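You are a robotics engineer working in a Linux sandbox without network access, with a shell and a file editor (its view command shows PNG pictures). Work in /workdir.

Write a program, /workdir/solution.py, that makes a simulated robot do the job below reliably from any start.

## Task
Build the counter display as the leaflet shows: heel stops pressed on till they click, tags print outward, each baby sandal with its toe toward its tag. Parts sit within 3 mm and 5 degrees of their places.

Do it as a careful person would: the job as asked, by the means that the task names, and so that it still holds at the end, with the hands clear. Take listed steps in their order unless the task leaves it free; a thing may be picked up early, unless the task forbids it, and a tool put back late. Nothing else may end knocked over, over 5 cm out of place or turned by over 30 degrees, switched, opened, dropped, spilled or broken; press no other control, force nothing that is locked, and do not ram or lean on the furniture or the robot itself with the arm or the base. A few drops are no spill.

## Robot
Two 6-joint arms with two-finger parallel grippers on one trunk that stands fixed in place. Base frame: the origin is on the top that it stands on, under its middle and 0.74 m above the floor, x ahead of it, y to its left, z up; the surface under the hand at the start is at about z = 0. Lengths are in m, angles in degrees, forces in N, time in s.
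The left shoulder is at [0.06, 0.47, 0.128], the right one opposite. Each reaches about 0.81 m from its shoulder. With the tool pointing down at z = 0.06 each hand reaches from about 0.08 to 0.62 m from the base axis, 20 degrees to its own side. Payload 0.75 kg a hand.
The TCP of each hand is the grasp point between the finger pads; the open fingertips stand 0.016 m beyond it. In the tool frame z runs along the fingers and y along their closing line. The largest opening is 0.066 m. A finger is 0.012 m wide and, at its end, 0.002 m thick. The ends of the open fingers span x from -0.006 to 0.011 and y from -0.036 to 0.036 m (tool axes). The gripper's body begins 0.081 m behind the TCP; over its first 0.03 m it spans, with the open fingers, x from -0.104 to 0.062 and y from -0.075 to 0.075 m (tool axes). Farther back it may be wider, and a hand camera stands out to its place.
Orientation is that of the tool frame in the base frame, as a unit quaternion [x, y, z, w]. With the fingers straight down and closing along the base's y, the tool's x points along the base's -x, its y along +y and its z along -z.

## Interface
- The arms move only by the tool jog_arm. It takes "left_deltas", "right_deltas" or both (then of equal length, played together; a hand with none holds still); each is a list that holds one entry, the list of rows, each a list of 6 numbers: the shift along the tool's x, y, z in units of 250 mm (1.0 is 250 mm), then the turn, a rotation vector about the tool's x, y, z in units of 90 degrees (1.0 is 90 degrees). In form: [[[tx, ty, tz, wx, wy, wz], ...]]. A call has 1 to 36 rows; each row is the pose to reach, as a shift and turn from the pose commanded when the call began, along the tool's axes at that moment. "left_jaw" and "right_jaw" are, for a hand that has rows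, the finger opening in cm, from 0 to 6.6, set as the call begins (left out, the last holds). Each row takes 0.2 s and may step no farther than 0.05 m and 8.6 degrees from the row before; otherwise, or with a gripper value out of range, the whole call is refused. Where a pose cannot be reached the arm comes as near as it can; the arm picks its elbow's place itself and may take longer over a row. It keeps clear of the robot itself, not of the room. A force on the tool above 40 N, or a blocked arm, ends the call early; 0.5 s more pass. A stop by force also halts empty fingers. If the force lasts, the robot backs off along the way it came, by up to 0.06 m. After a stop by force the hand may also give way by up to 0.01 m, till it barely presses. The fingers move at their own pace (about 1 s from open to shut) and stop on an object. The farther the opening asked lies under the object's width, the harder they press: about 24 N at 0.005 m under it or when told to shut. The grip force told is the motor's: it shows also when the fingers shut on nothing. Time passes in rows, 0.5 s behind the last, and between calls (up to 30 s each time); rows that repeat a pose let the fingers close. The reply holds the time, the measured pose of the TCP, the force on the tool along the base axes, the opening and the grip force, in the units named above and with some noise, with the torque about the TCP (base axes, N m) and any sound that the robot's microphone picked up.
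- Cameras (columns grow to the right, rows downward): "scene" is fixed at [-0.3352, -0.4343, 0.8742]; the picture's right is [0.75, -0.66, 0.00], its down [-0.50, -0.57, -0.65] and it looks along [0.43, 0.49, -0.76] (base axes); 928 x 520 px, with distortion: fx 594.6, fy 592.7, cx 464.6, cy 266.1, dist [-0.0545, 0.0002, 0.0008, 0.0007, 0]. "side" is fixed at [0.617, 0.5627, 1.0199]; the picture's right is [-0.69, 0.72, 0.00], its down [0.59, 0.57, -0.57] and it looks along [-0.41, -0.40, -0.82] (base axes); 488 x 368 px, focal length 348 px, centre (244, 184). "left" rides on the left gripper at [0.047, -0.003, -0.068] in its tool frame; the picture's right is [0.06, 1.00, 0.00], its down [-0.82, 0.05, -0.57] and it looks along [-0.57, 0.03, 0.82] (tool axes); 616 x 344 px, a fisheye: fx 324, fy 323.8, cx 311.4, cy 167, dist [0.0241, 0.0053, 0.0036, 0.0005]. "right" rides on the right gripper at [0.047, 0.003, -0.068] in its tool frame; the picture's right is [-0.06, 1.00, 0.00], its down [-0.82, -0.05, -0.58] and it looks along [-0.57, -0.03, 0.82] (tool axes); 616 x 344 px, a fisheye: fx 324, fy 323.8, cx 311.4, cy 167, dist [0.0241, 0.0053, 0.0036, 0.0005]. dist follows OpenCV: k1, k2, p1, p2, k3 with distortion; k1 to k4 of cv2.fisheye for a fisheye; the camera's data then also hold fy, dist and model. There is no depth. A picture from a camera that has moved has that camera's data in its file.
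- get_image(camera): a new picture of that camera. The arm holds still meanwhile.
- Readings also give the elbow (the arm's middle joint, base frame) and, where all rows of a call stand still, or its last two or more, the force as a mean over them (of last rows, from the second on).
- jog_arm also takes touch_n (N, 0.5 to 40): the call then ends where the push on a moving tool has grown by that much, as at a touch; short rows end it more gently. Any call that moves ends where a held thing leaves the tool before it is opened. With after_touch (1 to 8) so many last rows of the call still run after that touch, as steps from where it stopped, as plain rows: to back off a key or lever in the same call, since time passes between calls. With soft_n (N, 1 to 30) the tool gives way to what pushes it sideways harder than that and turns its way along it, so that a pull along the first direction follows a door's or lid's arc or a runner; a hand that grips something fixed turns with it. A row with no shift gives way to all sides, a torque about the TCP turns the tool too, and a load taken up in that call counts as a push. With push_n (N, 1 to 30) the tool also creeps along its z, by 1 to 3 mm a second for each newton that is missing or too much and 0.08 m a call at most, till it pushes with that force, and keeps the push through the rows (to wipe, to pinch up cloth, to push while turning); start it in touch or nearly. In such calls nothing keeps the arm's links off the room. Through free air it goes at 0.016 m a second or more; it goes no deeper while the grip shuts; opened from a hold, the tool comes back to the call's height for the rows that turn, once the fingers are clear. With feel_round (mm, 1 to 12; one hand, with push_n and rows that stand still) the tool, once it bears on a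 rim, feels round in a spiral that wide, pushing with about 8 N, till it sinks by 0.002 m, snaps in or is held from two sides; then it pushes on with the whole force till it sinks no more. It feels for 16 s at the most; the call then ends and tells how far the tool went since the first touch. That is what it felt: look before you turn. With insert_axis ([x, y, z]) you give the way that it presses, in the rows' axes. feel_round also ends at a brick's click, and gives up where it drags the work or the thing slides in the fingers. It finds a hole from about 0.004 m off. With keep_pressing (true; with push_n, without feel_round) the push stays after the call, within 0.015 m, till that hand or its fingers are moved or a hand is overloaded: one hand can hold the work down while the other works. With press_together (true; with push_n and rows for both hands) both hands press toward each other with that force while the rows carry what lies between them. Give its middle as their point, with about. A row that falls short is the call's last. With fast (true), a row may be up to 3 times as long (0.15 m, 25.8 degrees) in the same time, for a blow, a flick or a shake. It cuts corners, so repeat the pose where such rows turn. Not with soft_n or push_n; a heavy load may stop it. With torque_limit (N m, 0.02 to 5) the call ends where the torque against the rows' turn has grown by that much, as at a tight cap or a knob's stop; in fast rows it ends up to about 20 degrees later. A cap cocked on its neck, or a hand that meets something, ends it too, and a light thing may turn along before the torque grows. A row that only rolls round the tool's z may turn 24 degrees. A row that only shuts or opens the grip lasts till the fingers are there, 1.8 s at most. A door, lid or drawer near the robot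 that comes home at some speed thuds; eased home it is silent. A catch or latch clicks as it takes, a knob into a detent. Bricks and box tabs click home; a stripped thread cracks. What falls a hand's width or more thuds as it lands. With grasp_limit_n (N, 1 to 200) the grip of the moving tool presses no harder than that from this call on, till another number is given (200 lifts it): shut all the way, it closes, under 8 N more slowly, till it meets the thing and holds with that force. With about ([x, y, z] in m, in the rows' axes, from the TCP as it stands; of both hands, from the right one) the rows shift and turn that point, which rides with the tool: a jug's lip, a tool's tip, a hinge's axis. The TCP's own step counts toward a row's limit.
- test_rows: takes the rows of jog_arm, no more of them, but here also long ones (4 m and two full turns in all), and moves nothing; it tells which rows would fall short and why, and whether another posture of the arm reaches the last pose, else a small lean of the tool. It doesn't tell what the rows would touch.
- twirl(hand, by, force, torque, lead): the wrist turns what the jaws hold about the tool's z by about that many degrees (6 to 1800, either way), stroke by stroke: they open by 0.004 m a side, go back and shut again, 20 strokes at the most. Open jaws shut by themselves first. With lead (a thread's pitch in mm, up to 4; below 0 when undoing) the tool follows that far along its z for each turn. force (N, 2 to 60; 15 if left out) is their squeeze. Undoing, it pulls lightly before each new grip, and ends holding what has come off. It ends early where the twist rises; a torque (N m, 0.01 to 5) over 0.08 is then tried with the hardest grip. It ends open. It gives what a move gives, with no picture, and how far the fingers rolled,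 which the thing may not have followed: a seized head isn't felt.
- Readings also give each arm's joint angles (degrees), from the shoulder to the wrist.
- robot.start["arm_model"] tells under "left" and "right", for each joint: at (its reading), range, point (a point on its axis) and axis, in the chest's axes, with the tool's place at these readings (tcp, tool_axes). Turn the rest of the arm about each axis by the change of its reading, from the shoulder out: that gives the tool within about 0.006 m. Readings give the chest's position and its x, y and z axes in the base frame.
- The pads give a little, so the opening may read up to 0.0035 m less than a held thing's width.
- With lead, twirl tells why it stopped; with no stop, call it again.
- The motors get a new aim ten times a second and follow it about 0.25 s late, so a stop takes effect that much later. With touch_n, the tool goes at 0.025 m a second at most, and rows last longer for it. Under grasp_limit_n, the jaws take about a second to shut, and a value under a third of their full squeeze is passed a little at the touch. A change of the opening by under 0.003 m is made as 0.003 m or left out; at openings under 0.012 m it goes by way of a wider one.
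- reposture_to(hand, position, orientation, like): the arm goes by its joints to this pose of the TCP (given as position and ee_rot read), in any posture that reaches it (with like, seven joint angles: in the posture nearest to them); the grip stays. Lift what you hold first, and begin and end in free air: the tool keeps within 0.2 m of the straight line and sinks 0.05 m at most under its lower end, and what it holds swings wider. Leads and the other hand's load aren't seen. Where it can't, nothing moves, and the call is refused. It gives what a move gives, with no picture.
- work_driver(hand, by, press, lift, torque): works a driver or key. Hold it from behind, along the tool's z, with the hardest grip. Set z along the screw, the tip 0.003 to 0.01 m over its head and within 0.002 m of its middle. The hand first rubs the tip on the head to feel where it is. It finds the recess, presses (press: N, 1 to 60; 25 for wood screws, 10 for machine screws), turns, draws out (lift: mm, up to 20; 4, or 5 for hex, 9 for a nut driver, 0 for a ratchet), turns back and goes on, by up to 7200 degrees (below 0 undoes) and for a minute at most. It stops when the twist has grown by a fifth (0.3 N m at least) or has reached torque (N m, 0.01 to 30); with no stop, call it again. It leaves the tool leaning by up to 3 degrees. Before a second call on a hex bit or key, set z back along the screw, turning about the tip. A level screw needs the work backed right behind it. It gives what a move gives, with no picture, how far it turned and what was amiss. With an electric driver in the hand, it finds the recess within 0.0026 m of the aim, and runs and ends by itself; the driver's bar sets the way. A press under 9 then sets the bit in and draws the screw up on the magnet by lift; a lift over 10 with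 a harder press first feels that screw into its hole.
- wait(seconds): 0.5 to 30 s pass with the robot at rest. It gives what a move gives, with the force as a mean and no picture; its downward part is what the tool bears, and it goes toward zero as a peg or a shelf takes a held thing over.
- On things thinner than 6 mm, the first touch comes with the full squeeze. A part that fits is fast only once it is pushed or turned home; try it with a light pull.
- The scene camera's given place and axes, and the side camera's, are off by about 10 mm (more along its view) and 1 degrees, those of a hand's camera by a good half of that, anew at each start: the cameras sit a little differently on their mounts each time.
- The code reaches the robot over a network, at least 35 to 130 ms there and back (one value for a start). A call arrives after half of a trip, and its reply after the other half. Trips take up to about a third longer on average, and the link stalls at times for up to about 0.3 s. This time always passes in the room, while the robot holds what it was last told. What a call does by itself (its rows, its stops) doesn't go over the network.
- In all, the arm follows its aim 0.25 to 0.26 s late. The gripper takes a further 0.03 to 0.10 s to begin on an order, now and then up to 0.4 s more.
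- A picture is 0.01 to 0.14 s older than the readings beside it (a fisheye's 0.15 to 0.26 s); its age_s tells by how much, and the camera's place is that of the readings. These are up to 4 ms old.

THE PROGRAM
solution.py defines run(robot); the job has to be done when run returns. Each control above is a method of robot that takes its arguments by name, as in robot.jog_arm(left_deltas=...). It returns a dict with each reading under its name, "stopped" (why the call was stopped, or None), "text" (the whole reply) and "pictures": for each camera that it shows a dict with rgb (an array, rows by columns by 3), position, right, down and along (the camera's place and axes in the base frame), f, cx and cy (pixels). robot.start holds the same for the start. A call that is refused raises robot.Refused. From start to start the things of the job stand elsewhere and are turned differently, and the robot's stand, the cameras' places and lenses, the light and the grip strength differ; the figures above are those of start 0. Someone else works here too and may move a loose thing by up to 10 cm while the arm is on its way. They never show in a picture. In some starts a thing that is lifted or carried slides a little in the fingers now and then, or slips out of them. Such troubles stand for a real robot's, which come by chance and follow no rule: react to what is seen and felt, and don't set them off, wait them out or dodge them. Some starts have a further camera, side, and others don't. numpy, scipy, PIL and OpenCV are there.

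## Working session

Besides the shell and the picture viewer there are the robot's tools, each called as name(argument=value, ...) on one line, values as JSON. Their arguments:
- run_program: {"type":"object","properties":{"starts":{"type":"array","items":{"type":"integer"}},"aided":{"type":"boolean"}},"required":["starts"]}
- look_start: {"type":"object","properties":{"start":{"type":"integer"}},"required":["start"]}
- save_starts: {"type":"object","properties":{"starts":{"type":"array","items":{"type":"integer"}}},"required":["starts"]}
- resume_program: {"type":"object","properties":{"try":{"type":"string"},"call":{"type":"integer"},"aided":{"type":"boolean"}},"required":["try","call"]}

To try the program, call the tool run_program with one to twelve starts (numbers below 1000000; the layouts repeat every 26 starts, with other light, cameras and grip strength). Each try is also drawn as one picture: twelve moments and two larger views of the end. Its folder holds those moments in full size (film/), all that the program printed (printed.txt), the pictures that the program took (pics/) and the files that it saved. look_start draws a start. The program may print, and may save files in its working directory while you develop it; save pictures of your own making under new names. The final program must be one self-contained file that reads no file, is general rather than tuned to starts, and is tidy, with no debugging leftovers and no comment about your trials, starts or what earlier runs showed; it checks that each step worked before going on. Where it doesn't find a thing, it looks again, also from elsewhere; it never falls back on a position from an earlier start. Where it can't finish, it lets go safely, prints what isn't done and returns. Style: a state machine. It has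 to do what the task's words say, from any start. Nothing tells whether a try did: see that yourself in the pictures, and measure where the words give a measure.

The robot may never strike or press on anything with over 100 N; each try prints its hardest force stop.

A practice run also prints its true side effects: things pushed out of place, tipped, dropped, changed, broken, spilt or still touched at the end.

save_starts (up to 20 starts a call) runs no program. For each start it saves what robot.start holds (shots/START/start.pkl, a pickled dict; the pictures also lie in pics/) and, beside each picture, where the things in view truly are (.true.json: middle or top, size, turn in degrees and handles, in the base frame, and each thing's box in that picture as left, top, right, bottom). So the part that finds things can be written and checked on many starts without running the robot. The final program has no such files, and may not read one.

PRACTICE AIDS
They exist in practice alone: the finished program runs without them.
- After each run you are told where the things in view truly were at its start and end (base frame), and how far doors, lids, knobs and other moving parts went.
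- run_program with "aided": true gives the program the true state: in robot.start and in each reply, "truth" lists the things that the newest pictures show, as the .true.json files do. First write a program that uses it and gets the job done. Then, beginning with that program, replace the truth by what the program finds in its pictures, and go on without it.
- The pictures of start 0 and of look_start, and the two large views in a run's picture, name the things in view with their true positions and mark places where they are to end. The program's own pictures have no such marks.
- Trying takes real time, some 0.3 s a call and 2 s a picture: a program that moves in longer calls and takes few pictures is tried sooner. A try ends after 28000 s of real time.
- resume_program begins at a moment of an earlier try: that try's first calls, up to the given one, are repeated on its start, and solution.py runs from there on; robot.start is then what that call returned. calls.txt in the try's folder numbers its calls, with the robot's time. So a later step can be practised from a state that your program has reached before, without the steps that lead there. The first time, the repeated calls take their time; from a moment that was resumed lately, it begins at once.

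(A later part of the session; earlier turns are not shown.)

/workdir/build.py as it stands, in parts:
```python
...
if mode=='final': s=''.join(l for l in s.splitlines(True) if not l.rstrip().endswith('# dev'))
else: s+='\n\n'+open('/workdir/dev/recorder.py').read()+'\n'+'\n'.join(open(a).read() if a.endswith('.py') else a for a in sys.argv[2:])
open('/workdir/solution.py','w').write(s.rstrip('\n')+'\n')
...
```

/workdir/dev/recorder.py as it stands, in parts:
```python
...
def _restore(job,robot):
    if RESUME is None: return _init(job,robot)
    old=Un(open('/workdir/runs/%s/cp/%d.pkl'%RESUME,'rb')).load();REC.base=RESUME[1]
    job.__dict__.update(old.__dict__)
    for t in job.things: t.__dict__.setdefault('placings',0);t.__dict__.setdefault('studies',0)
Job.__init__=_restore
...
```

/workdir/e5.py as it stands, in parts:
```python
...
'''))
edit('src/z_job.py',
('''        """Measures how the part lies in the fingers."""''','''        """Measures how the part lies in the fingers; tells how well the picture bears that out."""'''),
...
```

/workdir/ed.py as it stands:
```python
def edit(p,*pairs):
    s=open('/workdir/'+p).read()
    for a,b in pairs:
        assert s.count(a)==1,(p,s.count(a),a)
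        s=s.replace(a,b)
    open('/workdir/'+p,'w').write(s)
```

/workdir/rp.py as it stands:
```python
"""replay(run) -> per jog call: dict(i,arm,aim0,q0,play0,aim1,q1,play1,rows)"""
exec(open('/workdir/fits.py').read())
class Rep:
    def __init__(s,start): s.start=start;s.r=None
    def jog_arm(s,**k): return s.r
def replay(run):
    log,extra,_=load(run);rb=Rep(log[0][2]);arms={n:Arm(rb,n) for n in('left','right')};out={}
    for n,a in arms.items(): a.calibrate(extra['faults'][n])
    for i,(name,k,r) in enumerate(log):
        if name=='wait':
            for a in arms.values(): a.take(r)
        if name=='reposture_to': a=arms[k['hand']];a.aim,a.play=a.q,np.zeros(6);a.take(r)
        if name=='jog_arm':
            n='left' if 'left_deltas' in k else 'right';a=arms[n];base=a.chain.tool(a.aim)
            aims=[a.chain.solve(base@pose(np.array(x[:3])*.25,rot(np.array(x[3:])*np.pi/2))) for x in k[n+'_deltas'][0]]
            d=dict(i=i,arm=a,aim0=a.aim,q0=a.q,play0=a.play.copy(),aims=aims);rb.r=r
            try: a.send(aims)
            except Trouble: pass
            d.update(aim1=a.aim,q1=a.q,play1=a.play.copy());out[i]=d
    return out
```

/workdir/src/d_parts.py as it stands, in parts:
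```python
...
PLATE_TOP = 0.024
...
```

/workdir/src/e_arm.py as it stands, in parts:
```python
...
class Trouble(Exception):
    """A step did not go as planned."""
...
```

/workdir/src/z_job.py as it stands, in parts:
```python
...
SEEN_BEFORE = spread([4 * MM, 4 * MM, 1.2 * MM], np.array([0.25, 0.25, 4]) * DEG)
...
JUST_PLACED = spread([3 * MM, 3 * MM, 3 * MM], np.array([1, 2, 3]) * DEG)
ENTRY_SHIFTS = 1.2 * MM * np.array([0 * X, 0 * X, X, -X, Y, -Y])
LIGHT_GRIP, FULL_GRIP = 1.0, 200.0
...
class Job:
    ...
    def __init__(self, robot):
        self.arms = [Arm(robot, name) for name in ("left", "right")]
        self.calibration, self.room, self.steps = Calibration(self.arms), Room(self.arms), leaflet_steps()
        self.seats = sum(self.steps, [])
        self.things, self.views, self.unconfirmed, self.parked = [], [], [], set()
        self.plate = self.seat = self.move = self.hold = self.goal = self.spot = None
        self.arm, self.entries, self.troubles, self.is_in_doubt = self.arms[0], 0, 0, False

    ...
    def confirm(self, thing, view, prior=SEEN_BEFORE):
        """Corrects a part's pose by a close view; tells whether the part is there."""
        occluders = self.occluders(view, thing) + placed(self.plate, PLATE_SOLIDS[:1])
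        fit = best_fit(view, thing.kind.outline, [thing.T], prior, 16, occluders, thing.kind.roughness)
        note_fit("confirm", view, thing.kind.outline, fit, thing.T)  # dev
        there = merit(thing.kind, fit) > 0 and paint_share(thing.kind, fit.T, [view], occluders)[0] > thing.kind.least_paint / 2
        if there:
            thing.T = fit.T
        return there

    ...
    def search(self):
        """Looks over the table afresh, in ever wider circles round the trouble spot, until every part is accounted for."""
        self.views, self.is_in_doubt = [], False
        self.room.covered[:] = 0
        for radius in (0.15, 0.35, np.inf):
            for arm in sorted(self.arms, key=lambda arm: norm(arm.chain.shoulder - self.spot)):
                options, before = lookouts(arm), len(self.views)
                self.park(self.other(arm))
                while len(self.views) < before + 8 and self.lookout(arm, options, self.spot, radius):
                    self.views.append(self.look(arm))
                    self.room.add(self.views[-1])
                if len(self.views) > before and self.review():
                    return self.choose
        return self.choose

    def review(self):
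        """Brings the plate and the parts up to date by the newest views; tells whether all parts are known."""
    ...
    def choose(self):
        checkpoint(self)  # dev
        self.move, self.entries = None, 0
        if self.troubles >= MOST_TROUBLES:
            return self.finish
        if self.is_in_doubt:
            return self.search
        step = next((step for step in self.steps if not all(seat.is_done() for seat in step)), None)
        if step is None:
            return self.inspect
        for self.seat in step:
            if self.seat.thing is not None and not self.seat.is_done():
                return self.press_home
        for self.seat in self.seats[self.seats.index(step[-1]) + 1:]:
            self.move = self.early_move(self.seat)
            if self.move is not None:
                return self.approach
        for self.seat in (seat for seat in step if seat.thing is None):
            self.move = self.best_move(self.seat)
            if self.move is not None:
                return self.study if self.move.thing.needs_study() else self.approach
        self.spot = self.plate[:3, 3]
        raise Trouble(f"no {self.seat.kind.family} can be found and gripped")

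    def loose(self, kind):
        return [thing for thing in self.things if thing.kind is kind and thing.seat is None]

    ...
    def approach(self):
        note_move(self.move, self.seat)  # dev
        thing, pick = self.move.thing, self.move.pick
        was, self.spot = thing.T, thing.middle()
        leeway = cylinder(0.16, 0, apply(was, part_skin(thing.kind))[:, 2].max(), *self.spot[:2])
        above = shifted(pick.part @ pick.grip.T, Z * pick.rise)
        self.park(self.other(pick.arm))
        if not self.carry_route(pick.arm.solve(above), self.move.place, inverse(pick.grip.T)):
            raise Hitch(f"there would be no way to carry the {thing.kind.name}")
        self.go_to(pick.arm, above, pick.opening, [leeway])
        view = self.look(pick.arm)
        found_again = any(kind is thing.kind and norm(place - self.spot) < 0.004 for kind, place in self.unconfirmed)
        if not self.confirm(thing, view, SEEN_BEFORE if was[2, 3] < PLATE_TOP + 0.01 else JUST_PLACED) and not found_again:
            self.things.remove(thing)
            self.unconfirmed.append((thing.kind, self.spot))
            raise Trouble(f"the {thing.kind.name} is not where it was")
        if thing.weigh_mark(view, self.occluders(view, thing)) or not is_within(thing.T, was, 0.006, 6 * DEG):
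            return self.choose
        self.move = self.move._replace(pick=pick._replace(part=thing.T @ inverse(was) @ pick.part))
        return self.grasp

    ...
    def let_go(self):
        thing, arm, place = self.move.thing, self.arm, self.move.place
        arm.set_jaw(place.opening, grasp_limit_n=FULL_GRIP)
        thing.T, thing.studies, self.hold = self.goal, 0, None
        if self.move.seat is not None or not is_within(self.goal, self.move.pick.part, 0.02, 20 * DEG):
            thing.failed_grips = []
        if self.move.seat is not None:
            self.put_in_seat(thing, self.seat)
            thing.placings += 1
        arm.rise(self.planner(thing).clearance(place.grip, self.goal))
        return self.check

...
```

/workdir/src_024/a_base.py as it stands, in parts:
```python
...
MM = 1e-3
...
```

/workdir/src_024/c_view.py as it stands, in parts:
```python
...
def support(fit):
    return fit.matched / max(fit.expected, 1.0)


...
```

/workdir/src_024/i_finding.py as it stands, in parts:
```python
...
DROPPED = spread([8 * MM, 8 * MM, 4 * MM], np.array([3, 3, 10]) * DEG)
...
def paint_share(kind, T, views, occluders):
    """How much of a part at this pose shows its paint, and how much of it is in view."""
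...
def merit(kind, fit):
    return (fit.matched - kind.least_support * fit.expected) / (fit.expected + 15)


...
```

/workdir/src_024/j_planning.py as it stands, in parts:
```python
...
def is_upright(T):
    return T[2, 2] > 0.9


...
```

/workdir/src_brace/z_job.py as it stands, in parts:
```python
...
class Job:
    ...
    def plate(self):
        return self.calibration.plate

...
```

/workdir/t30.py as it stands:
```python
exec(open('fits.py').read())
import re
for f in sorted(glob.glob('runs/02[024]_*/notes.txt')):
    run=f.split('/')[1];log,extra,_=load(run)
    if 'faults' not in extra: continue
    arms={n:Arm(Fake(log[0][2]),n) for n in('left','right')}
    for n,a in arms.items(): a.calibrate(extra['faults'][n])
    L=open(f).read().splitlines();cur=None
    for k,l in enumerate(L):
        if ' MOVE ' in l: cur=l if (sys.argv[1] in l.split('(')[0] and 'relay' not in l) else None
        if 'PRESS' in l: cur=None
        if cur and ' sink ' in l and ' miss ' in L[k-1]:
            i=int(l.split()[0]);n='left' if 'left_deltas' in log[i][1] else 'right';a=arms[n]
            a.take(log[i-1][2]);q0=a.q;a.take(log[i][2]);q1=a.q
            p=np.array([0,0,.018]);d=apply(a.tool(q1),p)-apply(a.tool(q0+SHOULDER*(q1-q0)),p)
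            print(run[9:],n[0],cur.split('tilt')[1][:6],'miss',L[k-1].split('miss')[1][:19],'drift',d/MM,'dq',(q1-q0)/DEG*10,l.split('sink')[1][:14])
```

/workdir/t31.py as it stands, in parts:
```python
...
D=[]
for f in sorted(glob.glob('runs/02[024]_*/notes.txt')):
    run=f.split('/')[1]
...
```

```bash
cd /workdir; f=runs/024_start138/notes.txt; grep -v "miss \|down\|still\|sink" $f | grep -B2 -A7 "TROUBLE the heel" | cut -c1-150; grep -v "miss \|down\|still" $f | grep -B32 -A14 "TROUBLE the red" | cut -c1-150; grep -v "miss \|down\|still" runs/024_start131/notes.txt | grep -B6 -A12 "verify medium" | head -50 | cut -c1-150
```

```text
436 t742 MOVE heel stop (137.8 75.0 0.1 | -0.0 0.0 75.0) -> heel stop in the left column left tilt 0 0 open 34 cost 0.1 0.0
440 t755   confirm v86 17/29 [ 0.  -1.8 -0.9 -0.1 -0.  -0. ]
440 t755 TROUBLE the heel stop is not where it was
452 t774 found [('heel stop', '(137.2 73.5 -1.1 | -0.0 0.0 -0.0)')]
452 t774 MOVE heel stop (137.2 73.5 -1.1 | -0.0 0.0 -0.0) -> heel stop in the left column left tilt 0 0 open 34 cost 0.1 0.0
455 t782   confirm v90 19/29 [ 0.8 -0.6 -0.7 -0.1  0.   0. ]
460 t789   grip 0.019 33.1 [ 0.5  1.3 -1.3]
463 t792   hold + 14 v91 13/14 [-0.   0.1 -0.1  0.1  0.1  0. ]
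463 t792 MOVE heel stop (137.6 75.5 40.0 | -0.6 1.1 -105.3) -> heel stop in the left column left tilt 0 0 open 34 cost 0.1 0.0
467 t801   hold + 11 v92 11/15 [ 0.  -0.1 -0.1  0.2 -0.4 -0. ]
--
539 t901 MOVE heel stop (458.8 -58.1 -0.8 | 0.0 -0.0 -0.0) -> heel stop in the right column right tilt 30 30 open 34 cost 0.8 0.7
543 t912   confirm v104 0/16 [0. 0. 0. 0. 0. 0.]
543 t912 TROUBLE the heel stop is not where it was
555 t933   plate v106 128/129 [-0.3 -1.   0.2 -0.   0.1 -0. ]
555 t933 found [('heel stop', '(496.8 -131.9 -1.7 | 0.0 -0.0 6.9)')]
555 t933 MOVE heel stop (496.8 -131.9 -1.7 | 0.0 -0.0 6.9) -> heel stop in the right column right tilt 20 20 open 34 cost 0.0 0.0
559 t942   confirm v108 28/30 [-0.2  0.9  0.4  0.  -0.   0. ]
564 t948   grip 0.019 32.5 [ 2.9 -5.6 -0.7]
567 t951   hold + 18 v109 17/18 [ 0.3  0.  -0.9  0.  -0.4 -0. ]
567 t951 MOVE heel stop (493.7 -131.2 36.0 | -0.1 0.3 37.1) -> heel stop in the right column right tilt 20 20 open 34 cost 0.0 0.0
616 t1024    sink 13.5 -> -1.5 [-1.6, -8.5, 1.6]
616 t1024   set [ 0.5 -0.7 -0.5  0.3 -0.  -0.1] [-1.6, -8.5, 1.6] 32.5
620 t1028   confirm v118 41/42 [ 0.4 -1.4  0.2  0.   0.  -0.2]
620 t1028 MOVE red tag (148.4 62.6 0.2 | 0.0 0.0 -0.2) -> red tag in the left column left tilt 10 10 open 58 cost 0.2 0.2
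624 t1040   confirm v119 42/42 [ 0.2  0.5 -0.4 -0.   0.   0.4]
629 t1046   grip 0.0428 32.9 [-0.8  0.4  0.3]
632 t1049   hold + 28 v120 28/28 [-0.5  0.   0.1  0.  -0.4 -0.1]
632 t1049 MOVE red tag (150.6 65.2 40.5 | 0.4 0.1 0.4) -> red tag in the left column left tilt 10 10 open 58 cost 0.2 0.2
635 t1053   hold + 28 v121 28/28 [-0.1  0.   0.1  0.   0.3  0. ]
635 t1053   seat v121 76/76 [ 0.1  0.4 -0.1 -0.  -0.   0.1]
642 t1063    sink 15.9 -> 3.6 [-0.3, 0.9, 8.6]
642 t1063   set [0.4 1.  7.1 0.3 0.2 0. ] [-0.3, 0.9, 8.6] 32.5
645 t1065   hold + 28 v122 28/28 [ 0.1  0.  -0.2  0.  -0.2 -0.1]
645 t1065   seat v122 82/82 [ 0.2  0.2  0.3  0.  -0.1  0.1]
655 t1078    sink 14.7 -> 4.2 [-2.2, 5.4, 14.7]
655 t1078   set [ 0.8 -1.9  7.7 -0.6 -0.1  0.3] [-2.2, 5.4, 14.7] 33.2
658 t1081   hold + 28 v123 28/28 [ 0.1 -0.  -0.  -0.  -0.1  0. ]
658 t1081   seat v123 85/85 [ 0.   0.5  0.1  0.  -0.1  0. ]
662 t1087    sink 15.1 -> 4.5 [-3.2, 4.2, 11.1]
662 t1087   set [ 1.2  1.7  8.   0.1  0.1 -0.1] [-3.2, 4.2, 11.1] 32.9
665 t1089   hold + 28 v124 28/28 [-0.1  0.  -0.  -0.   0.2  0. ]
665 t1089   seat v124 82/83 [ 0.2  0.2  0.3  0.  -0.   0. ]
668 t1094    sink 15.4 -> 4.4 [-0.9, 2.7, 11.5]
668 t1094   set [-1.6  0.1  7.9 -0.3 -0.1 -0.4] [-0.9, 2.7, 11.5] 32.9
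671 t1096   hold + 27 v125 27/28 [-0.   0.   0.  -0.   0.1  0.1]
671 t1096   seat v125 77/77 [ 0.3  0.3  0.2 -0.  -0.   0.1]
674 t1101    sink 17.4 -> 3.5 [-0.1, -0.3, 8.4]
674 t1101   set [-0.3  0.9  7.   0.   0.2  0. ] [-0.1, -0.3, 8.4] 33.1
677 t1103   hold + 28 v126 28/28 [ 0.1  0.  -0.1  0.  -0.3 -0. ]
677 t1103   seat v126 85/85 [ 0.1  0.4  0.1  0.  -0.1  0.1]
683 t1112    sink 15.4 -> 3.8 [-3.7, 10.5, 13.0]
683 t1112   set [ 0.5 -1.2  7.3  0.6 -0.   0. ] [-3.7, 10.5, 13.0] 33.1
683 t1112 TROUBLE the red tag in the left column does not go in
687 t1115   hold + 28 v127 28/28 [-0.1 -0.  -0.1  0.   0.4 -0. ]
687 t1115 MOVE red tag (210.5 139.7 56.5 | 1.2 0.6 1.1) -> relay (124.0 52.0 0.0 | 0.0 0.0 -75.0) left tilt 10 10 open 58 cost 0.2 0.0
690 t1123   hold + 28 v128 28/28 [ 0.1  0.   0.1 -0.  -0.5 -0. ]
693 t1127    sink 8.9 -> -1.1 [0.0, 3.4, 4.6]
693 t1127   set [ 0.4  1.2 -0.1 -0.3 -0.   0.1] [0.0, 3.4, 4.6] 32.8
697 t1131   confirm v129 41/42 [ 0.2  1.1 -0.3  0.1  0.   0.4]
703 t1142 MOVE red tag (124.2 53.1 -0.3 | -0.0 0.1 -74.6) -> red tag in the left column left tilt 10 10 open 58 cost 0.0 0.2
706 t1147   confirm v132 42/42 [-0.1  0.1  0.1  0.   0.  -0.2]
711 t1154   grip 0.0428 33.2 [ 0.3  1.1 -1.6]
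714 t1157   hold + 26 v133 26/26 [ 0.1  0.1 -0.4  0.  -0.6 -0.2]
714 t1157 MOVE red tag (123.8 55.9 43.2 | -0.2 -0.2 -74.4) -> red tag in the left column left tilt 10 10 open 58 cost 0.0 0.2
717 t1163   hold + 26 v134 26/26 [-0.2  0.   0.1  0.1  0.4 -0.2]
717 t1163   seat v134 85/85 [ 0.1  0.2  0.4  0.  -0.1  0. ]
728 t1177    sink 15.9 -> -1.9 [-0.7, 0.8, 1.0]
169 t291 MOVE medium post (439.4 227.0 72.8 | -0.1 -0.8 -64.3) -> medium post in the middle column left tilt 0 0 open 40 cost 0.0 0.0
172 t295   hold - 25 v44 25/31 [-2.5  0.1  1.8  0.2  2.5  0. ]
172 t295   seat v44 32/32 [ 0.4 -0.2 -0.2  0.   0.  -0. ]
180 t306    sink 19.7 -> -1.0 [-2.1, 2.0, 1.1]
181 t308   set [ 0.4 -0.2  1.2  0.1  0.  -0.2] [-0.2, 0.0, 14.1] 33.1
185 t313   seat v45 52/52 [ 0.3 -0.6 -0.1  0.   0.  -0. ]
185 t313   verify medium post v45 46/55 [-0.   0.6  0.7  0.1  0.1 -0. ]
185 t313 MOVE medium post (338.6 356.3 0.0 | 0.1 -0.2 8.9) -> medium post in the middle column left tilt 15 15 open 40 cost 0.0 0.0
188 t318   confirm v46 54/55 [ 0.1 -0.4  0.3  0.   0.1  0.1]
193 t325   grip 0.0245 32.9 [ 0.3 -0.3 -1.8]
196 t329   hold + 21 v47 25/25 [ 0.5 -0.   0.   0.1 -0.5  0. ]
196 t329 MOVE medium post (338.6 356.4 75.7 | -0.3 -0.2 -50.8) -> medium post in the middle column left tilt 15 15 open 40 cost 0.0 0.0
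199 t334   hold + 21 v48 21/25 [-0.5  0.1  0.5  0.   0.4  0. ]
199 t334   seat v48 76/76 [ 0.4 -0.3  0.   0.  -0.   0. ]
207 t344    sink 16.0 -> -0.3 [0.0, 0.4, 2.7]
208 t346   set [-0.4 -0.7 -0.1  0.2  0.1 -0.3] [-0.9, 0.6, 12.2] 33.1
212 t351   seat v49 88/88 [ 0.2 -0.3 -0.1  0.  -0.   0. ]
212 t351   verify medium post v49 40/55 [ 1.9 -4.3 -0.8 -2.7 -1.5 -0.4]
212 t351 MOVE medium post (231.1 146.5 22.9 | -2.6 -1.5 0.0) -> medium post in the middle column left tilt 3 0 open 40 cost 0.0 0.0
215 t355   confirm v50 44/55 [-0.8  1.   1.6  0.   0.2 -1.8]
220 t362   grip 0.0245 33.4 [ 0.7  0.8 -0. ]
223 t366   hold + 9 v51 30/34 [-0.6 -0.3  0.5  0.1  3.4 -0. ]
223 t366 MOVE medium post (229.8 150.1 97.2 | -0.4 1.0 -61.6) -> medium post in the middle column left tilt 3 0 open 40 cost 0.0 0.0
226 t369   hold + 29 v52 30/34 [-0.1  0.4  0.6  0.7 -0.1 -0. ]
226 t369   seat v52 58/58 [ 0.2 -0.1  0.   0.   0.   0. ]
229 t373    sink 15.8 -> 0.5 [-0.6, 1.3, 0.9]
230 t375    sink 0.5 -> -2.9 [-2.2, 3.5, -0.1]
231 t376   set [ 0.8 -1.6 -0.7 -0.2  0.  -0.3] [0.3, -0.1, 11.8] 33.3
235 t381   seat v53 79/79 [ 0.1 -0.1 -0.2  0.1  0.  -0. ]
235 t381   verify medium post v53 53/55 [ 0.1 -0.2  0.6 -0.2 -0.  -0. ]
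235 t381 MOVE tall post (516.8 462.3 0.2 | -0.0 -0.1 -2.1) -> tall post in the right column left tilt 0 0 open 40 cost 0.0 0.0
238 t388   confirm v54 69/70 [-0.   0.3  0.5  0.   0.  -0. ]
243 t395   grip 0.0245 32.3 [-0.1 -0.2 -2.7]
246 t398   hold + 37 v55 41/42 [ 0.1  0.   0.2 -0.2 -0.3 -0. ]
246 t398 MOVE tall post (515.5 462.9 73.3 | -0.0 0.6 -2.2) -> tall post in the right column left tilt 0 0 open 40 cost 0.0 0.0
249 t405   hold - 39 v56 36/43 [-1.4 -0.   0.9  0.2  0.9 -0. ]
249 t405   seat v56 28/28 [ 0.  -0.2  0.1 -0.  -0.   0. ]
256 t414    sink 15.2 -> 1.6 [-2.2, 4.3, -0.7]
257 t416    sink 1.6 -> -1.8 [-3.8, 5.4, -0.7]
258 t418   set [ 0.4  0.4  0.4  0.3  0.1 -0.3] [0.4, -0.6, 8.4] 32.8
262 t423   seat v57 26/26 [ 0.1  0.   0.  -0.  -0.  -0. ]
262 t423   verify tall post v57 61/69 [ 0.4  0.1  0.   0.1  0.1 -0. ]
```

```bash
cd /workdir; cat > e6.py <<'EOF'
from ed import edit
edit('src/z_job.py',
('''ENTRY_SHIFTS = 1.2 * MM * np.array([0 * X, 0 * X, X, -X, Y, -Y])''','''ENTRY_SHIFTS = 0.9 * MM * np.array([0 * X, 0 * X, 0 * X, X, -X, Y, -Y])'''),
('''self.arm, self.entries, self.troubles, self.is_in_doubt = self.arms[0], 0, 0, False''','''self.arm, self.is_in_doubt = self.arms[0], False
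        self.entries = self.searches = self.troubles = 0'''),
('''        there = merit(thing.kind, fit) > 0 and paint_share(thing.kind, fit.T, [view], occluders)[0] > thing.kind.least_paint / 2
''','''        painted = paint_share(thing.kind, fit.T, [view], occluders)[0]
        there = support(fit) > 0.85 * thing.kind.least_support and painted > thing.kind.least_paint / 2
'''),
('''until every part is accounted for."""
        self.views, self.is_in_doubt = [], False
''','''until every part is accounted for.

        As long as no part gets placed, each search takes more pictures than the last before it trusts them."""
        self.views, self.is_in_doubt, self.searches = [], False, self.searches + 1
'''),
('''                if len(self.views) > before and self.review():
                    return self.choose
        return self.choose
''','''                if len(self.views) > max(before, 7 * (self.searches - 1)) and self.review():
                    return self.choose
        if len(self.views) <= 7 * (self.searches - 1):
            self.review()
        return self.choose
'''),
('''        self.spot = self.plate[:3, 3]
        raise Trouble(f"no''','''        self.spot = self.plate[:3, 3]
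        for thing in self.loose(self.seat.kind):
            self.things.remove(thing)
        raise Trouble(f"no'''),
('''        if not self.confirm(thing, view, SEEN_BEFORE if was[2, 3] < PLATE_TOP + 0.01 else JUST_PLACED) and not found_again:
''','''        prior = SEEN_BEFORE if is_upright(was) and was[2, 3] < PLATE_TOP + 0.01 else JUST_PLACED if thing.placings else DROPPED
        if not self.confirm(thing, view, prior) and not found_again:
'''),
('''        thing.T, thing.studies, self.hold = self.goal, 0, None
''','''        thing.T, thing.studies, self.hold, self.searches = self.goal, 0, None, 0
'''))
edit('dev/recorder.py',("    job.__dict__.update(old.__dict__)\n","    job.__dict__.update(old.__dict__);job.__dict__.setdefault('searches',0)\n"))
EOF
python3 e6.py; python3 build.py dev; rm -rf src_025; cp -r src src_025
```

```text
2465 lines
```

run_program(starts=[160,162,104,106])

```text
start 160: the program ran to its end; ended at 1402 s after 885 calls; force stops 0; side effects: none; picture: runs/025_start160/film.png
truly, at the start (base frame, m): short post middle [0.524, 0.302, 0.024], turned -10.0 degrees; short post middle [0.489, 0.214, 0.024], turned 162.0 degrees; display shelf middle [0.258, 0.204, 0.009], turned -91.0 degrees; article tag middle [0.605, -0.277, 0.017], turned -97.0 degrees; baby sandal middle [0.45, -0.411, 0.028], turned -108.0 degrees; medium post middle [0.451, 0.146, 0.042], turned -99.0 degrees; medium post middle [0.233, 0.419, 0.042], turned 34.0 degrees; display shelf middle [0.271, 0.283, 0.009], turned -89.0 degrees; article tag middle [0.481, -0.136, 0.017], turned 3.0 degrees; baby sandal middle [0.408, -0.253, 0.024], turned -12.0 degrees; tall post middle [0.353, 0.346, 0.059], turned -73.0 degrees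; tall post middle [0.406, 0.281, 0.059], turned -109.0 degrees; display shelf middle [0.4, 0.423, 0.009], turned -93.0 degrees; article tag middle [0.657, -0.251, 0.017], turned 14.0 degrees; baby sandal middle [0.244, -0.229, 0.027], turned -74.0 degrees; heel stop middle [0.485, -0.272, 0.011], turned -58.0 degrees
truly, at the end (base frame, m): short post middle [0.375, 0.085, 0.048], turned -35.0 degrees; short post middle [0.275, 0.085, 0.048], turned -177.0 degrees; display shelf middle [0.326, -0.085, 0.143], turned -89.0 degrees; article tag middle [0.209, 0.085, 0.033], turned -90.0 degrees; baby sandal middle [0.316, 0.086, 0.101], turned -90.0 degrees; medium post middle [0.375, 0.0, 0.066], turned -113.0 degrees; medium post middle [0.275, 0.0, 0.066], turned -8.0 degrees; display shelf middle [0.325, 0.0, 0.108], turned -90.0 degrees; article tag middle [0.207, 0.0, 0.033], turned -90.0 degrees; baby sandal middle [0.317, -0.001, 0.132], turned -90.0 degrees; tall post middle [0.375, -0.085, 0.083], turned -113.0 degrees; tall post middle [0.275, -0.085, 0.083], turned -156.0 degrees; display shelf middle [0.325, 0.086, 0.073], turned -91.0 degrees; article tag middle [0.209, -0.084, 0.033], turned -90.0 degrees; baby sandal middle [0.317, -0.085, 0.17], turned -91.0 degrees; heel stop middle [0.4, 0.0, 0.119], turned -29.0 degrees
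Trouble: the heel stop is not where it was.
Trouble: the green tag in the right column does not go in.
The display is built.

start 162: the program ran to its end; ended at 2999 s after 1790 calls; force stops 0; side effects: none; picture: runs/025_start162/film.png
truly, at the start (base frame, m): short post middle [0.483, 0.251, 0.024], turned 124.0 degrees; short post middle [0.365, -0.125, 0.024], turned 99.0 degrees; display shelf middle [0.318, 0.285, 0.009], turned -95.0 degrees; article tag middle [0.522, -0.236, 0.017], turned -69.0 degrees; baby sandal middle [0.212, -0.204, 0.028], turned -70.0 degrees; medium post middle [0.45, 0.356, 0.042], turned -40.0 degrees; medium post middle [0.574, 0.47, 0.042], turned -129.0 degrees; display shelf middle [0.262, 0.39, 0.009], turned -80.0 degrees; article tag middle [0.399, -0.333, 0.017], turned -26.0 degrees; baby sandal middle [0.145, -0.354, 0.024], turned 79.0 degrees; tall post middle [0.398, 0.407, 0.059], turned -100.0 degrees; tall post middle [0.574, 0.368, 0.059], turned -90.0 degrees; display shelf middle [0.34, 0.586, 0.009], turned 40.0 degrees; article tag middle [0.411, -0.259, 0.017], turned -7.0 degrees; baby sandal middle [0.197, -0.103, 0.027], turned -95.0 degrees; heel stop middle [0.533, -0.141, 0.011], turned -62.0 degrees
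truly, at the end (base frame, m): short post middle [0.375, 0.185, 0.048], turned 157.0 degrees; short post middle [0.275, 0.185, 0.048], turned 104.0 degrees; display shelf middle [0.324, 0.185, 0.073], turned -90.0 degrees; article tag middle [0.209, 0.184, 0.033], turned -90.0 degrees; baby sandal middle [0.318, 0.184, 0.101], turned -90.0 degrees; medium post middle [0.275, 0.1, 0.066], turned -53.0 degrees; medium post middle [0.375, 0.1, 0.066], turned -170.0 degrees; display shelf middle [0.325, 0.101, 0.108], turned -90.0 degrees; article tag middle [0.209, 0.101, 0.033], turned -90.0 degrees; baby sandal middle [0.145, -0.354, 0.024], turned 79.0 degrees; tall post middle [0.375, 0.015, 0.083], turned -152.0 degrees; tall post middle [0.275, 0.015, 0.083], turned -156.0 degrees; display shelf middle [0.325, 0.015, 0.143], turned -89.0 degrees; article tag middle [0.208, 0.016, 0.033], turned -90.0 degrees; baby sandal middle [0.319, 0.015, 0.17], turned -90.0 degrees; heel stop middle [0.4, 0.101, 0.119], turned -35.0 degrees
Trouble: no sandal can be found and gripped.
Trouble: no sandal can be found and gripped.
Trouble: no sandal can be found and gripped.
Trouble: no sandal can be found and gripped.
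Trouble: no sandal can be found and gripped.
Trouble: no sandal can be found and gripped.
Trouble: no sandal can be found and gripped.
Trouble: no sandal can be found and gripped.
Trouble: no sandal can be found and gripped.
Trouble: no sandal can be found and gripped.
Trouble: no sandal can be found and gripped.
Trouble: no sandal can be found and gripped.
Trouble: no sandal can be found and gripped.
Trouble: no sandal can be found and gripped.
Trouble: no sandal can be found and gripped.
Trouble: no sandal can be found and gripped.
Not done: blue sandal in the middle column.

start 104: the program ran to its end; ended at 1530 s after 982 calls; force stops 0; side effects: none; picture: runs/025_start104/film.png
truly, at the start (base frame, m): short post middle [0.472, 0.132, 0.024], turned 48.0 degrees; short post middle [0.489, 0.301, 0.024], turned 144.0 degrees; display shelf middle [0.195, 0.303, 0.009], turned -91.0 degrees; article tag middle [0.541, -0.256, 0.017], turned -38.0 degrees; baby sandal middle [0.081, -0.281, 0.028], turned -166.0 degrees; medium post middle [0.421, 0.489, 0.042], turned -59.0 degrees; medium post middle [0.412, 0.423, 0.042], turned 36.0 degrees; display shelf middle [0.283, 0.417, 0.009], turned -84.0 degrees; article tag middle [0.423, -0.091, 0.017], turned 161.0 degrees; baby sandal middle [0.451, -0.324, 0.024], turned 100.0 degrees; tall post middle [0.476, 0.354, 0.059], turned -70.0 degrees; tall post middle [0.485, 0.421, 0.059], turned -74.0 degrees; display shelf middle [0.225, 0.562, 0.009], turned 81.0 degrees; article tag middle [0.478, 0.025, 0.017], turned 135.0 degrees; baby sandal middle [0.3, -0.095, 0.027], turned 83.0 degrees; heel stop middle [0.38, -0.223, 0.011], turned 16.0 degrees
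truly, at the end (base frame, m): short post middle [0.375, 0.185, 0.048], turned 61.0 degrees; short post middle [0.275, 0.185, 0.048], turned -163.0 degrees; display shelf middle [0.326, 0.099, 0.108], turned -91.0 degrees; article tag middle [0.208, 0.185, 0.033], turned -90.0 degrees; baby sandal middle [0.319, 0.184, 0.101], turned -90.0 degrees; medium post middle [0.275, 0.1, 0.066], turned -120.0 degrees; medium post middle [0.376, 0.1, 0.066], turned 4.0 degrees; display shelf middle [0.325, 0.186, 0.073], turned -90.0 degrees; article tag middle [0.209, 0.099, 0.033], turned -90.0 degrees; baby sandal middle [0.317, 0.1, 0.132], turned -90.0 degrees; tall post middle [0.275, 0.015, 0.083], turned -117.0 degrees; tall post middle [0.375, 0.015, 0.083], turned -127.0 degrees; display shelf middle [0.325, 0.014, 0.143], turned -90.0 degrees; article tag middle [0.209, 0.014, 0.033], turned -90.0 degrees; baby sandal middle [0.318, 0.015, 0.17], turned -90.0 degrees; heel stop middle [0.4, 0.186, 0.084], turned 114.0 degrees
The red sandal in the left column sits badly and is placed again.
The red sandal in the left column sits badly and is placed again.
The red sandal in the left column sits badly and is placed again.
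The red sandal in the left column sits badly and is placed again.
The blue sandal in the middle column sits badly and is placed again.
The display is built.

start 106: the program ran to its end; ended at 1498 s after 930 calls; force stops 0; side effects: none; picture: runs/025_start106/film.png
truly, at the start (base frame, m): short post middle [0.444, 0.07, 0.024], turned 90.0 degrees; short post middle [0.59, -0.378, 0.024], turned -117.0 degrees; display shelf middle [0.271, 0.091, 0.009], turned -94.0 degrees; article tag middle [0.148, -0.587, 0.017], turned 91.0 degrees; baby sandal middle [0.237, -0.389, 0.028], turned -84.0 degrees; medium post middle [0.512, 0.333, 0.042], turned -100.0 degrees; medium post middle [0.461, -0.102, 0.042], turned 65.0 degrees; display shelf middle [0.285, 0.181, 0.009], turned -96.0 degrees; article tag middle [0.594, -0.451, 0.017], turned -24.0 degrees; baby sandal middle [0.353, -0.481, 0.024], turned 2.0 degrees; tall post middle [0.414, 0.156, 0.059], turned -91.0 degrees; tall post middle [0.432, 0.211, 0.059], turned -81.0 degrees; display shelf middle [0.311, 0.312, 0.009], turned -67.0 degrees; article tag middle [0.421, -0.582, 0.017], turned -110.0 degrees; baby sandal middle [0.179, -0.312, 0.027], turned -88.0 degrees; heel stop middle [0.34, -0.359, 0.011], turned -139.0 degrees
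truly, at the end (base frame, m): short post middle [0.275, -0.015, 0.048], turned 64.0 degrees; display shelf middle [0.326, -0.1, 0.108], turned -89.0 degrees; article tag middle [0.208, -0.016, 0.033], turned -90.0 degrees; baby sandal middle [0.317, -0.015, 0.101], turned -89.0 degrees; medium post middle [0.275, -0.1, 0.066], turned -153.0 degrees; medium post middle [0.375, -0.1, 0.066], turned 72.0 degrees; display shelf middle [0.325, -0.016, 0.073], turned -91.0 degrees; article tag middle [0.208, -0.099, 0.033], turned -91.0 degrees; baby sandal middle [0.318, -0.1, 0.132], turned -91.0 degrees; tall post middle [0.375, -0.185, 0.083], turned 159.0 degrees; tall post middle [0.275, -0.185, 0.083], turned 153.0 degrees; display shelf middle [0.326, -0.186, 0.143], turned -90.0 degrees; article tag middle [0.208, -0.184, 0.033], turned -90.0 degrees; baby sandal middle [0.317, -0.184, 0.17], turned -91.0 degrees; heel stop middle [0.401, -0.099, 0.119], turned -121.0 degrees; heel stop middle [0.4, -0.017, 0.084], turned 75.0 degrees
Trouble: the tall post is not where it was.
Trouble: the tall post is not where it was.
Trouble: the red tag in the left column does not go in.
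The display is built.
```

```bash
cd /workdir; sed -i "s/02\[024\]_/025_/" t30.py t31.py; python3 t31.py; python3 t30.py tag | cut -c1-150
```

```text
113 59
0 mean 0.01 rms 0.04 play -0.08 lag 0.12 dl -0.07 da -0.17 lag mean -0.03 sd 0.07
2 mean 0.01 rms 0.16 play 0.23 lag 0.18 dl -0.24 da 0.08 lag mean 0.08 sd 0.27
3 mean -0.08 rms 0.13 play 0.63 lag -0.30 dl -0.16 da 0.42 lag mean 0.21 sd 0.28
4 mean -0.04 rms 0.18 play 0.18 lag 0.40 dl -0.41 da -0.17 lag mean -0.16 sd 0.19
5 mean 0.04 rms 0.12 play 0.28 lag -0.30 dl -0.02 da 0.30 lag mean -0.07 sd 0.16
104 l  10 9  miss  [ 0.2 -0.1] h 12.0 drift [ 0.6 -0.3 -0.1] dq [-0.5 29.1  0.3 -0.9 -2.0  0.4]  16.5 -> 0.1 [
104 l  20 20 miss  [-0.3 -0.3] h 11.0 drift [ 0.4 -0.8  0.7] dq [ 0.5 26.8 -1.1 -1.8 -0.1  2.9]  15.5 -> -2.2 
104 l  30 29 miss  [-0. -1.] h 15.1 [ drift [ 0.8  0.3  0.3] dq [-0.4 24.6 -0.1 -1.3  0.9  1.0]  19.6 -> -0.2 
106 r  15 15 miss  [ 1.1 -0.1] h 15.0 drift [ 0.8  0.6  3.0] dq [-0.2 14.9 -5.8 -1.1  5.5  0.0]  19.4 -> 9.9 [
106 r  15 15 miss  [ 0.6 -0.4] h 10.7 drift [ 0.7 -0.5  0.2] dq [-0.0  7.5 -0.1 -2.2  0.9 -0.1]  15.2 -> 9.1 [
106 r  15 15 miss  [ 0.8 -0.1] h 13.3 drift [ 1.0  0.3  2.2] dq [ 0.3 13.2 -4.2 -2.9  3.9 -0.0]  17.8 -> 9.0 [
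106 r  15 15 miss  [ 1.5 -0.8] h 14.4 drift [ 1.6  0.3  1.6] dq [-0.0 14.0 -3.0 -3.7  2.1 -0.0]  19.2 -> 9.1 [
106 r  15 15 miss  [-0.1 -0.1] h 14.6 drift [ 1.0 -0.3  0.0] dq [-0.3 20.8  0.1 -2.0 -0.0  0.2]  19.1 -> 1.7 [
106 r  15 15 miss  [ 0.1 -0.3] h 12.8 drift [ 1.0 -0.6  0.4] dq [-0.1 10.4 -0.4 -2.9  1.4 -0.1]  17.3 -> 9.0 [
106 r  15 15 miss  [0.4 0. ] h 10.8 [ drift [ 1.1 -0.2  1.8] dq [ 0.1  9.8 -3.1 -3.0  3.9  0.8]  15.3 -> 8.9 [
106 l  10 10 miss  [-0.3 -0. ] h 13.2 drift [ 0.2 -0.2 -0.2] dq [ 0.3 20.1  0.6 -1.1 -1.3  0.0]  17.7 -> -0.4 
106 r  20 20 miss  [-0.2 -0.5] h 11.3 drift [-0.3  1.2  0.2] dq [ 1.2 23.3 -0.0 -1.8 -2.1 -0.1]  15.8 -> 0.1 [
106 r  30 29 miss  [-0.5  0.2] h 10.6 drift [ 0.3  0.4  0.0] dq [-0.2 28.7  0.1 -1.1 -1.1  1.8]  15.1 -> -0.3 
160 l  10 10 miss  [-0.1  0.3] h 11.8 drift [ 0.3 -1.1  0.2] dq [ 1.0 25.1 -0.1 -2.7 -2.4  0.1]  16.3 -> -1.6 
160 r  20 20 miss  [0.1 0.1] h 13.6 [ drift [-0.1  0.5 -0.9] dq [ 0.2 19.6  2.0 -0.9 -4.1  1.2]  18.1 -> 0.7 [
160 l  30 30 miss  [-0.  -0.7] h 13.5 drift [ 0.7 -1.0  1.3] dq [ 1.2 11.0 -0.3 -6.0 -1.3  3.1]  18.0 -> 8.3 [
160 l  30 30 miss  [ 0.3 -0.2] h 13.9 drift [ 0.5 -0.4  0.9] dq [ 0.4 18.2 -0.8 -2.8  0.1 -0.0]  18.4 -> 1.2 [
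160 l  30 30 miss  [-0.3 -0.3] h 10.4 drift [ 0.5 -1.0  1.8] dq [ 0.6 15.5 -2.2 -3.2  0.6  1.1]  14.9 -> 1.3 [
160 l  30 30 miss  [ 0.7 -0.3] h 17.2 drift [-0.1 -0.7  2.4] dq [ 2.3 14.5 -2.3 -6.4  2.6  0.6]  21.7 -> 9.6 [
160 l  30 30 miss  [ 0.3 -0.1] h 17.1 drift [ 0.9 -0.3  2.9] dq [ 0.6 22.7 -3.9 -4.0  4.2 -0.1]  21.6 -> 1.9 [
160 l  30 30 miss  [-0.  -0.8] h 16.4 drift [ 0.5 -0.4  1.8] dq [ 0.1 22.2 -3.0 -1.3  2.6 -1.5]  20.9 -> 0.7 [
160 l  30 30 miss  [-0.2 -0.6] h 14.8 drift [ 0.9 -0.6  1.4] dq [ 1.5 11.5 -0.1 -7.4 -0.2  5.0]  19.3 -> 9.2 [
160 r  29 29 miss  [ 0.6 -0.2] h 12.1 drift [-0.9  0.9  0.1] dq [ 1.2 25.0 -0.3  0.1 -0.9  0.7]  16.6 -> -0.7 
162 l  10 11 miss  [0.3 0.4] h 10.3 [ drift [ 0.6 -0.8  0.2] dq [ 0.8 24.7 -0.0 -3.1 -2.0  1.9]  14.8 -> 1.2 [
162 r  20 19 miss  [-0.2 -0.2] h 13.9 drift [ 0.5  0.8  3.3] dq [-0.1 23.4 -6.1 -0.8  4.3  0.1]  18.4 -> -2.0 
162 r  30 29 miss  [0.3 0.6] h 14.8 [ drift [ 0.1 -0.5  0.1] dq [ 0.6 22.3  0.6 -2.0  1.3  2.9]  19.3 -> 0.1 [
```

View /workdir/v/a.png

```text
The path /workdir/v/a.png does not exist. Please provide a valid path.
```

```bash
cd /workdir && ls && wc -l src/*
```

```text
ba1.pkl
build.py
cp.py
dev
e1.py
e2.py
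e3.py
e4.py
e5.py
e6.py
ed.py
fits.py
lib.py
mont.py
old
pics
plates.pkl
recal.py
replay.py
rp.py
runs
shots
solution.py
src
src_012
src_016
src_019
src_020
src_022
src_024
src_025
src_brace
start0
t1.py
t10.py
t11.py
t12.py
t13.py
t14.py
t15.py
t16.py
t17.py
t18.py
t2.py
t20.py
t21.py
t22.py
t23.py
t24.py
t25.py
t26.py
t27.py
t28.py
t29.py
t3.py
t30.py
t31.py
t32.py
t33.py
t34.py
t35.py
t36.py
t37.py
t4.py
t5.py
t6.py
t7.py
t8.py
t9.py
v
   155 src/a_base.py
   132 src/b_space.py
   241 src/c_view.py
   283 src/d_parts.py
   222 src/e_arm.py
   102 src/f_route.py
   155 src/g_calibration.py
    97 src/h_room.py
   184 src/i_finding.py
   217 src/j_planning.py
   611 src/z_job.py
  2399 total
```

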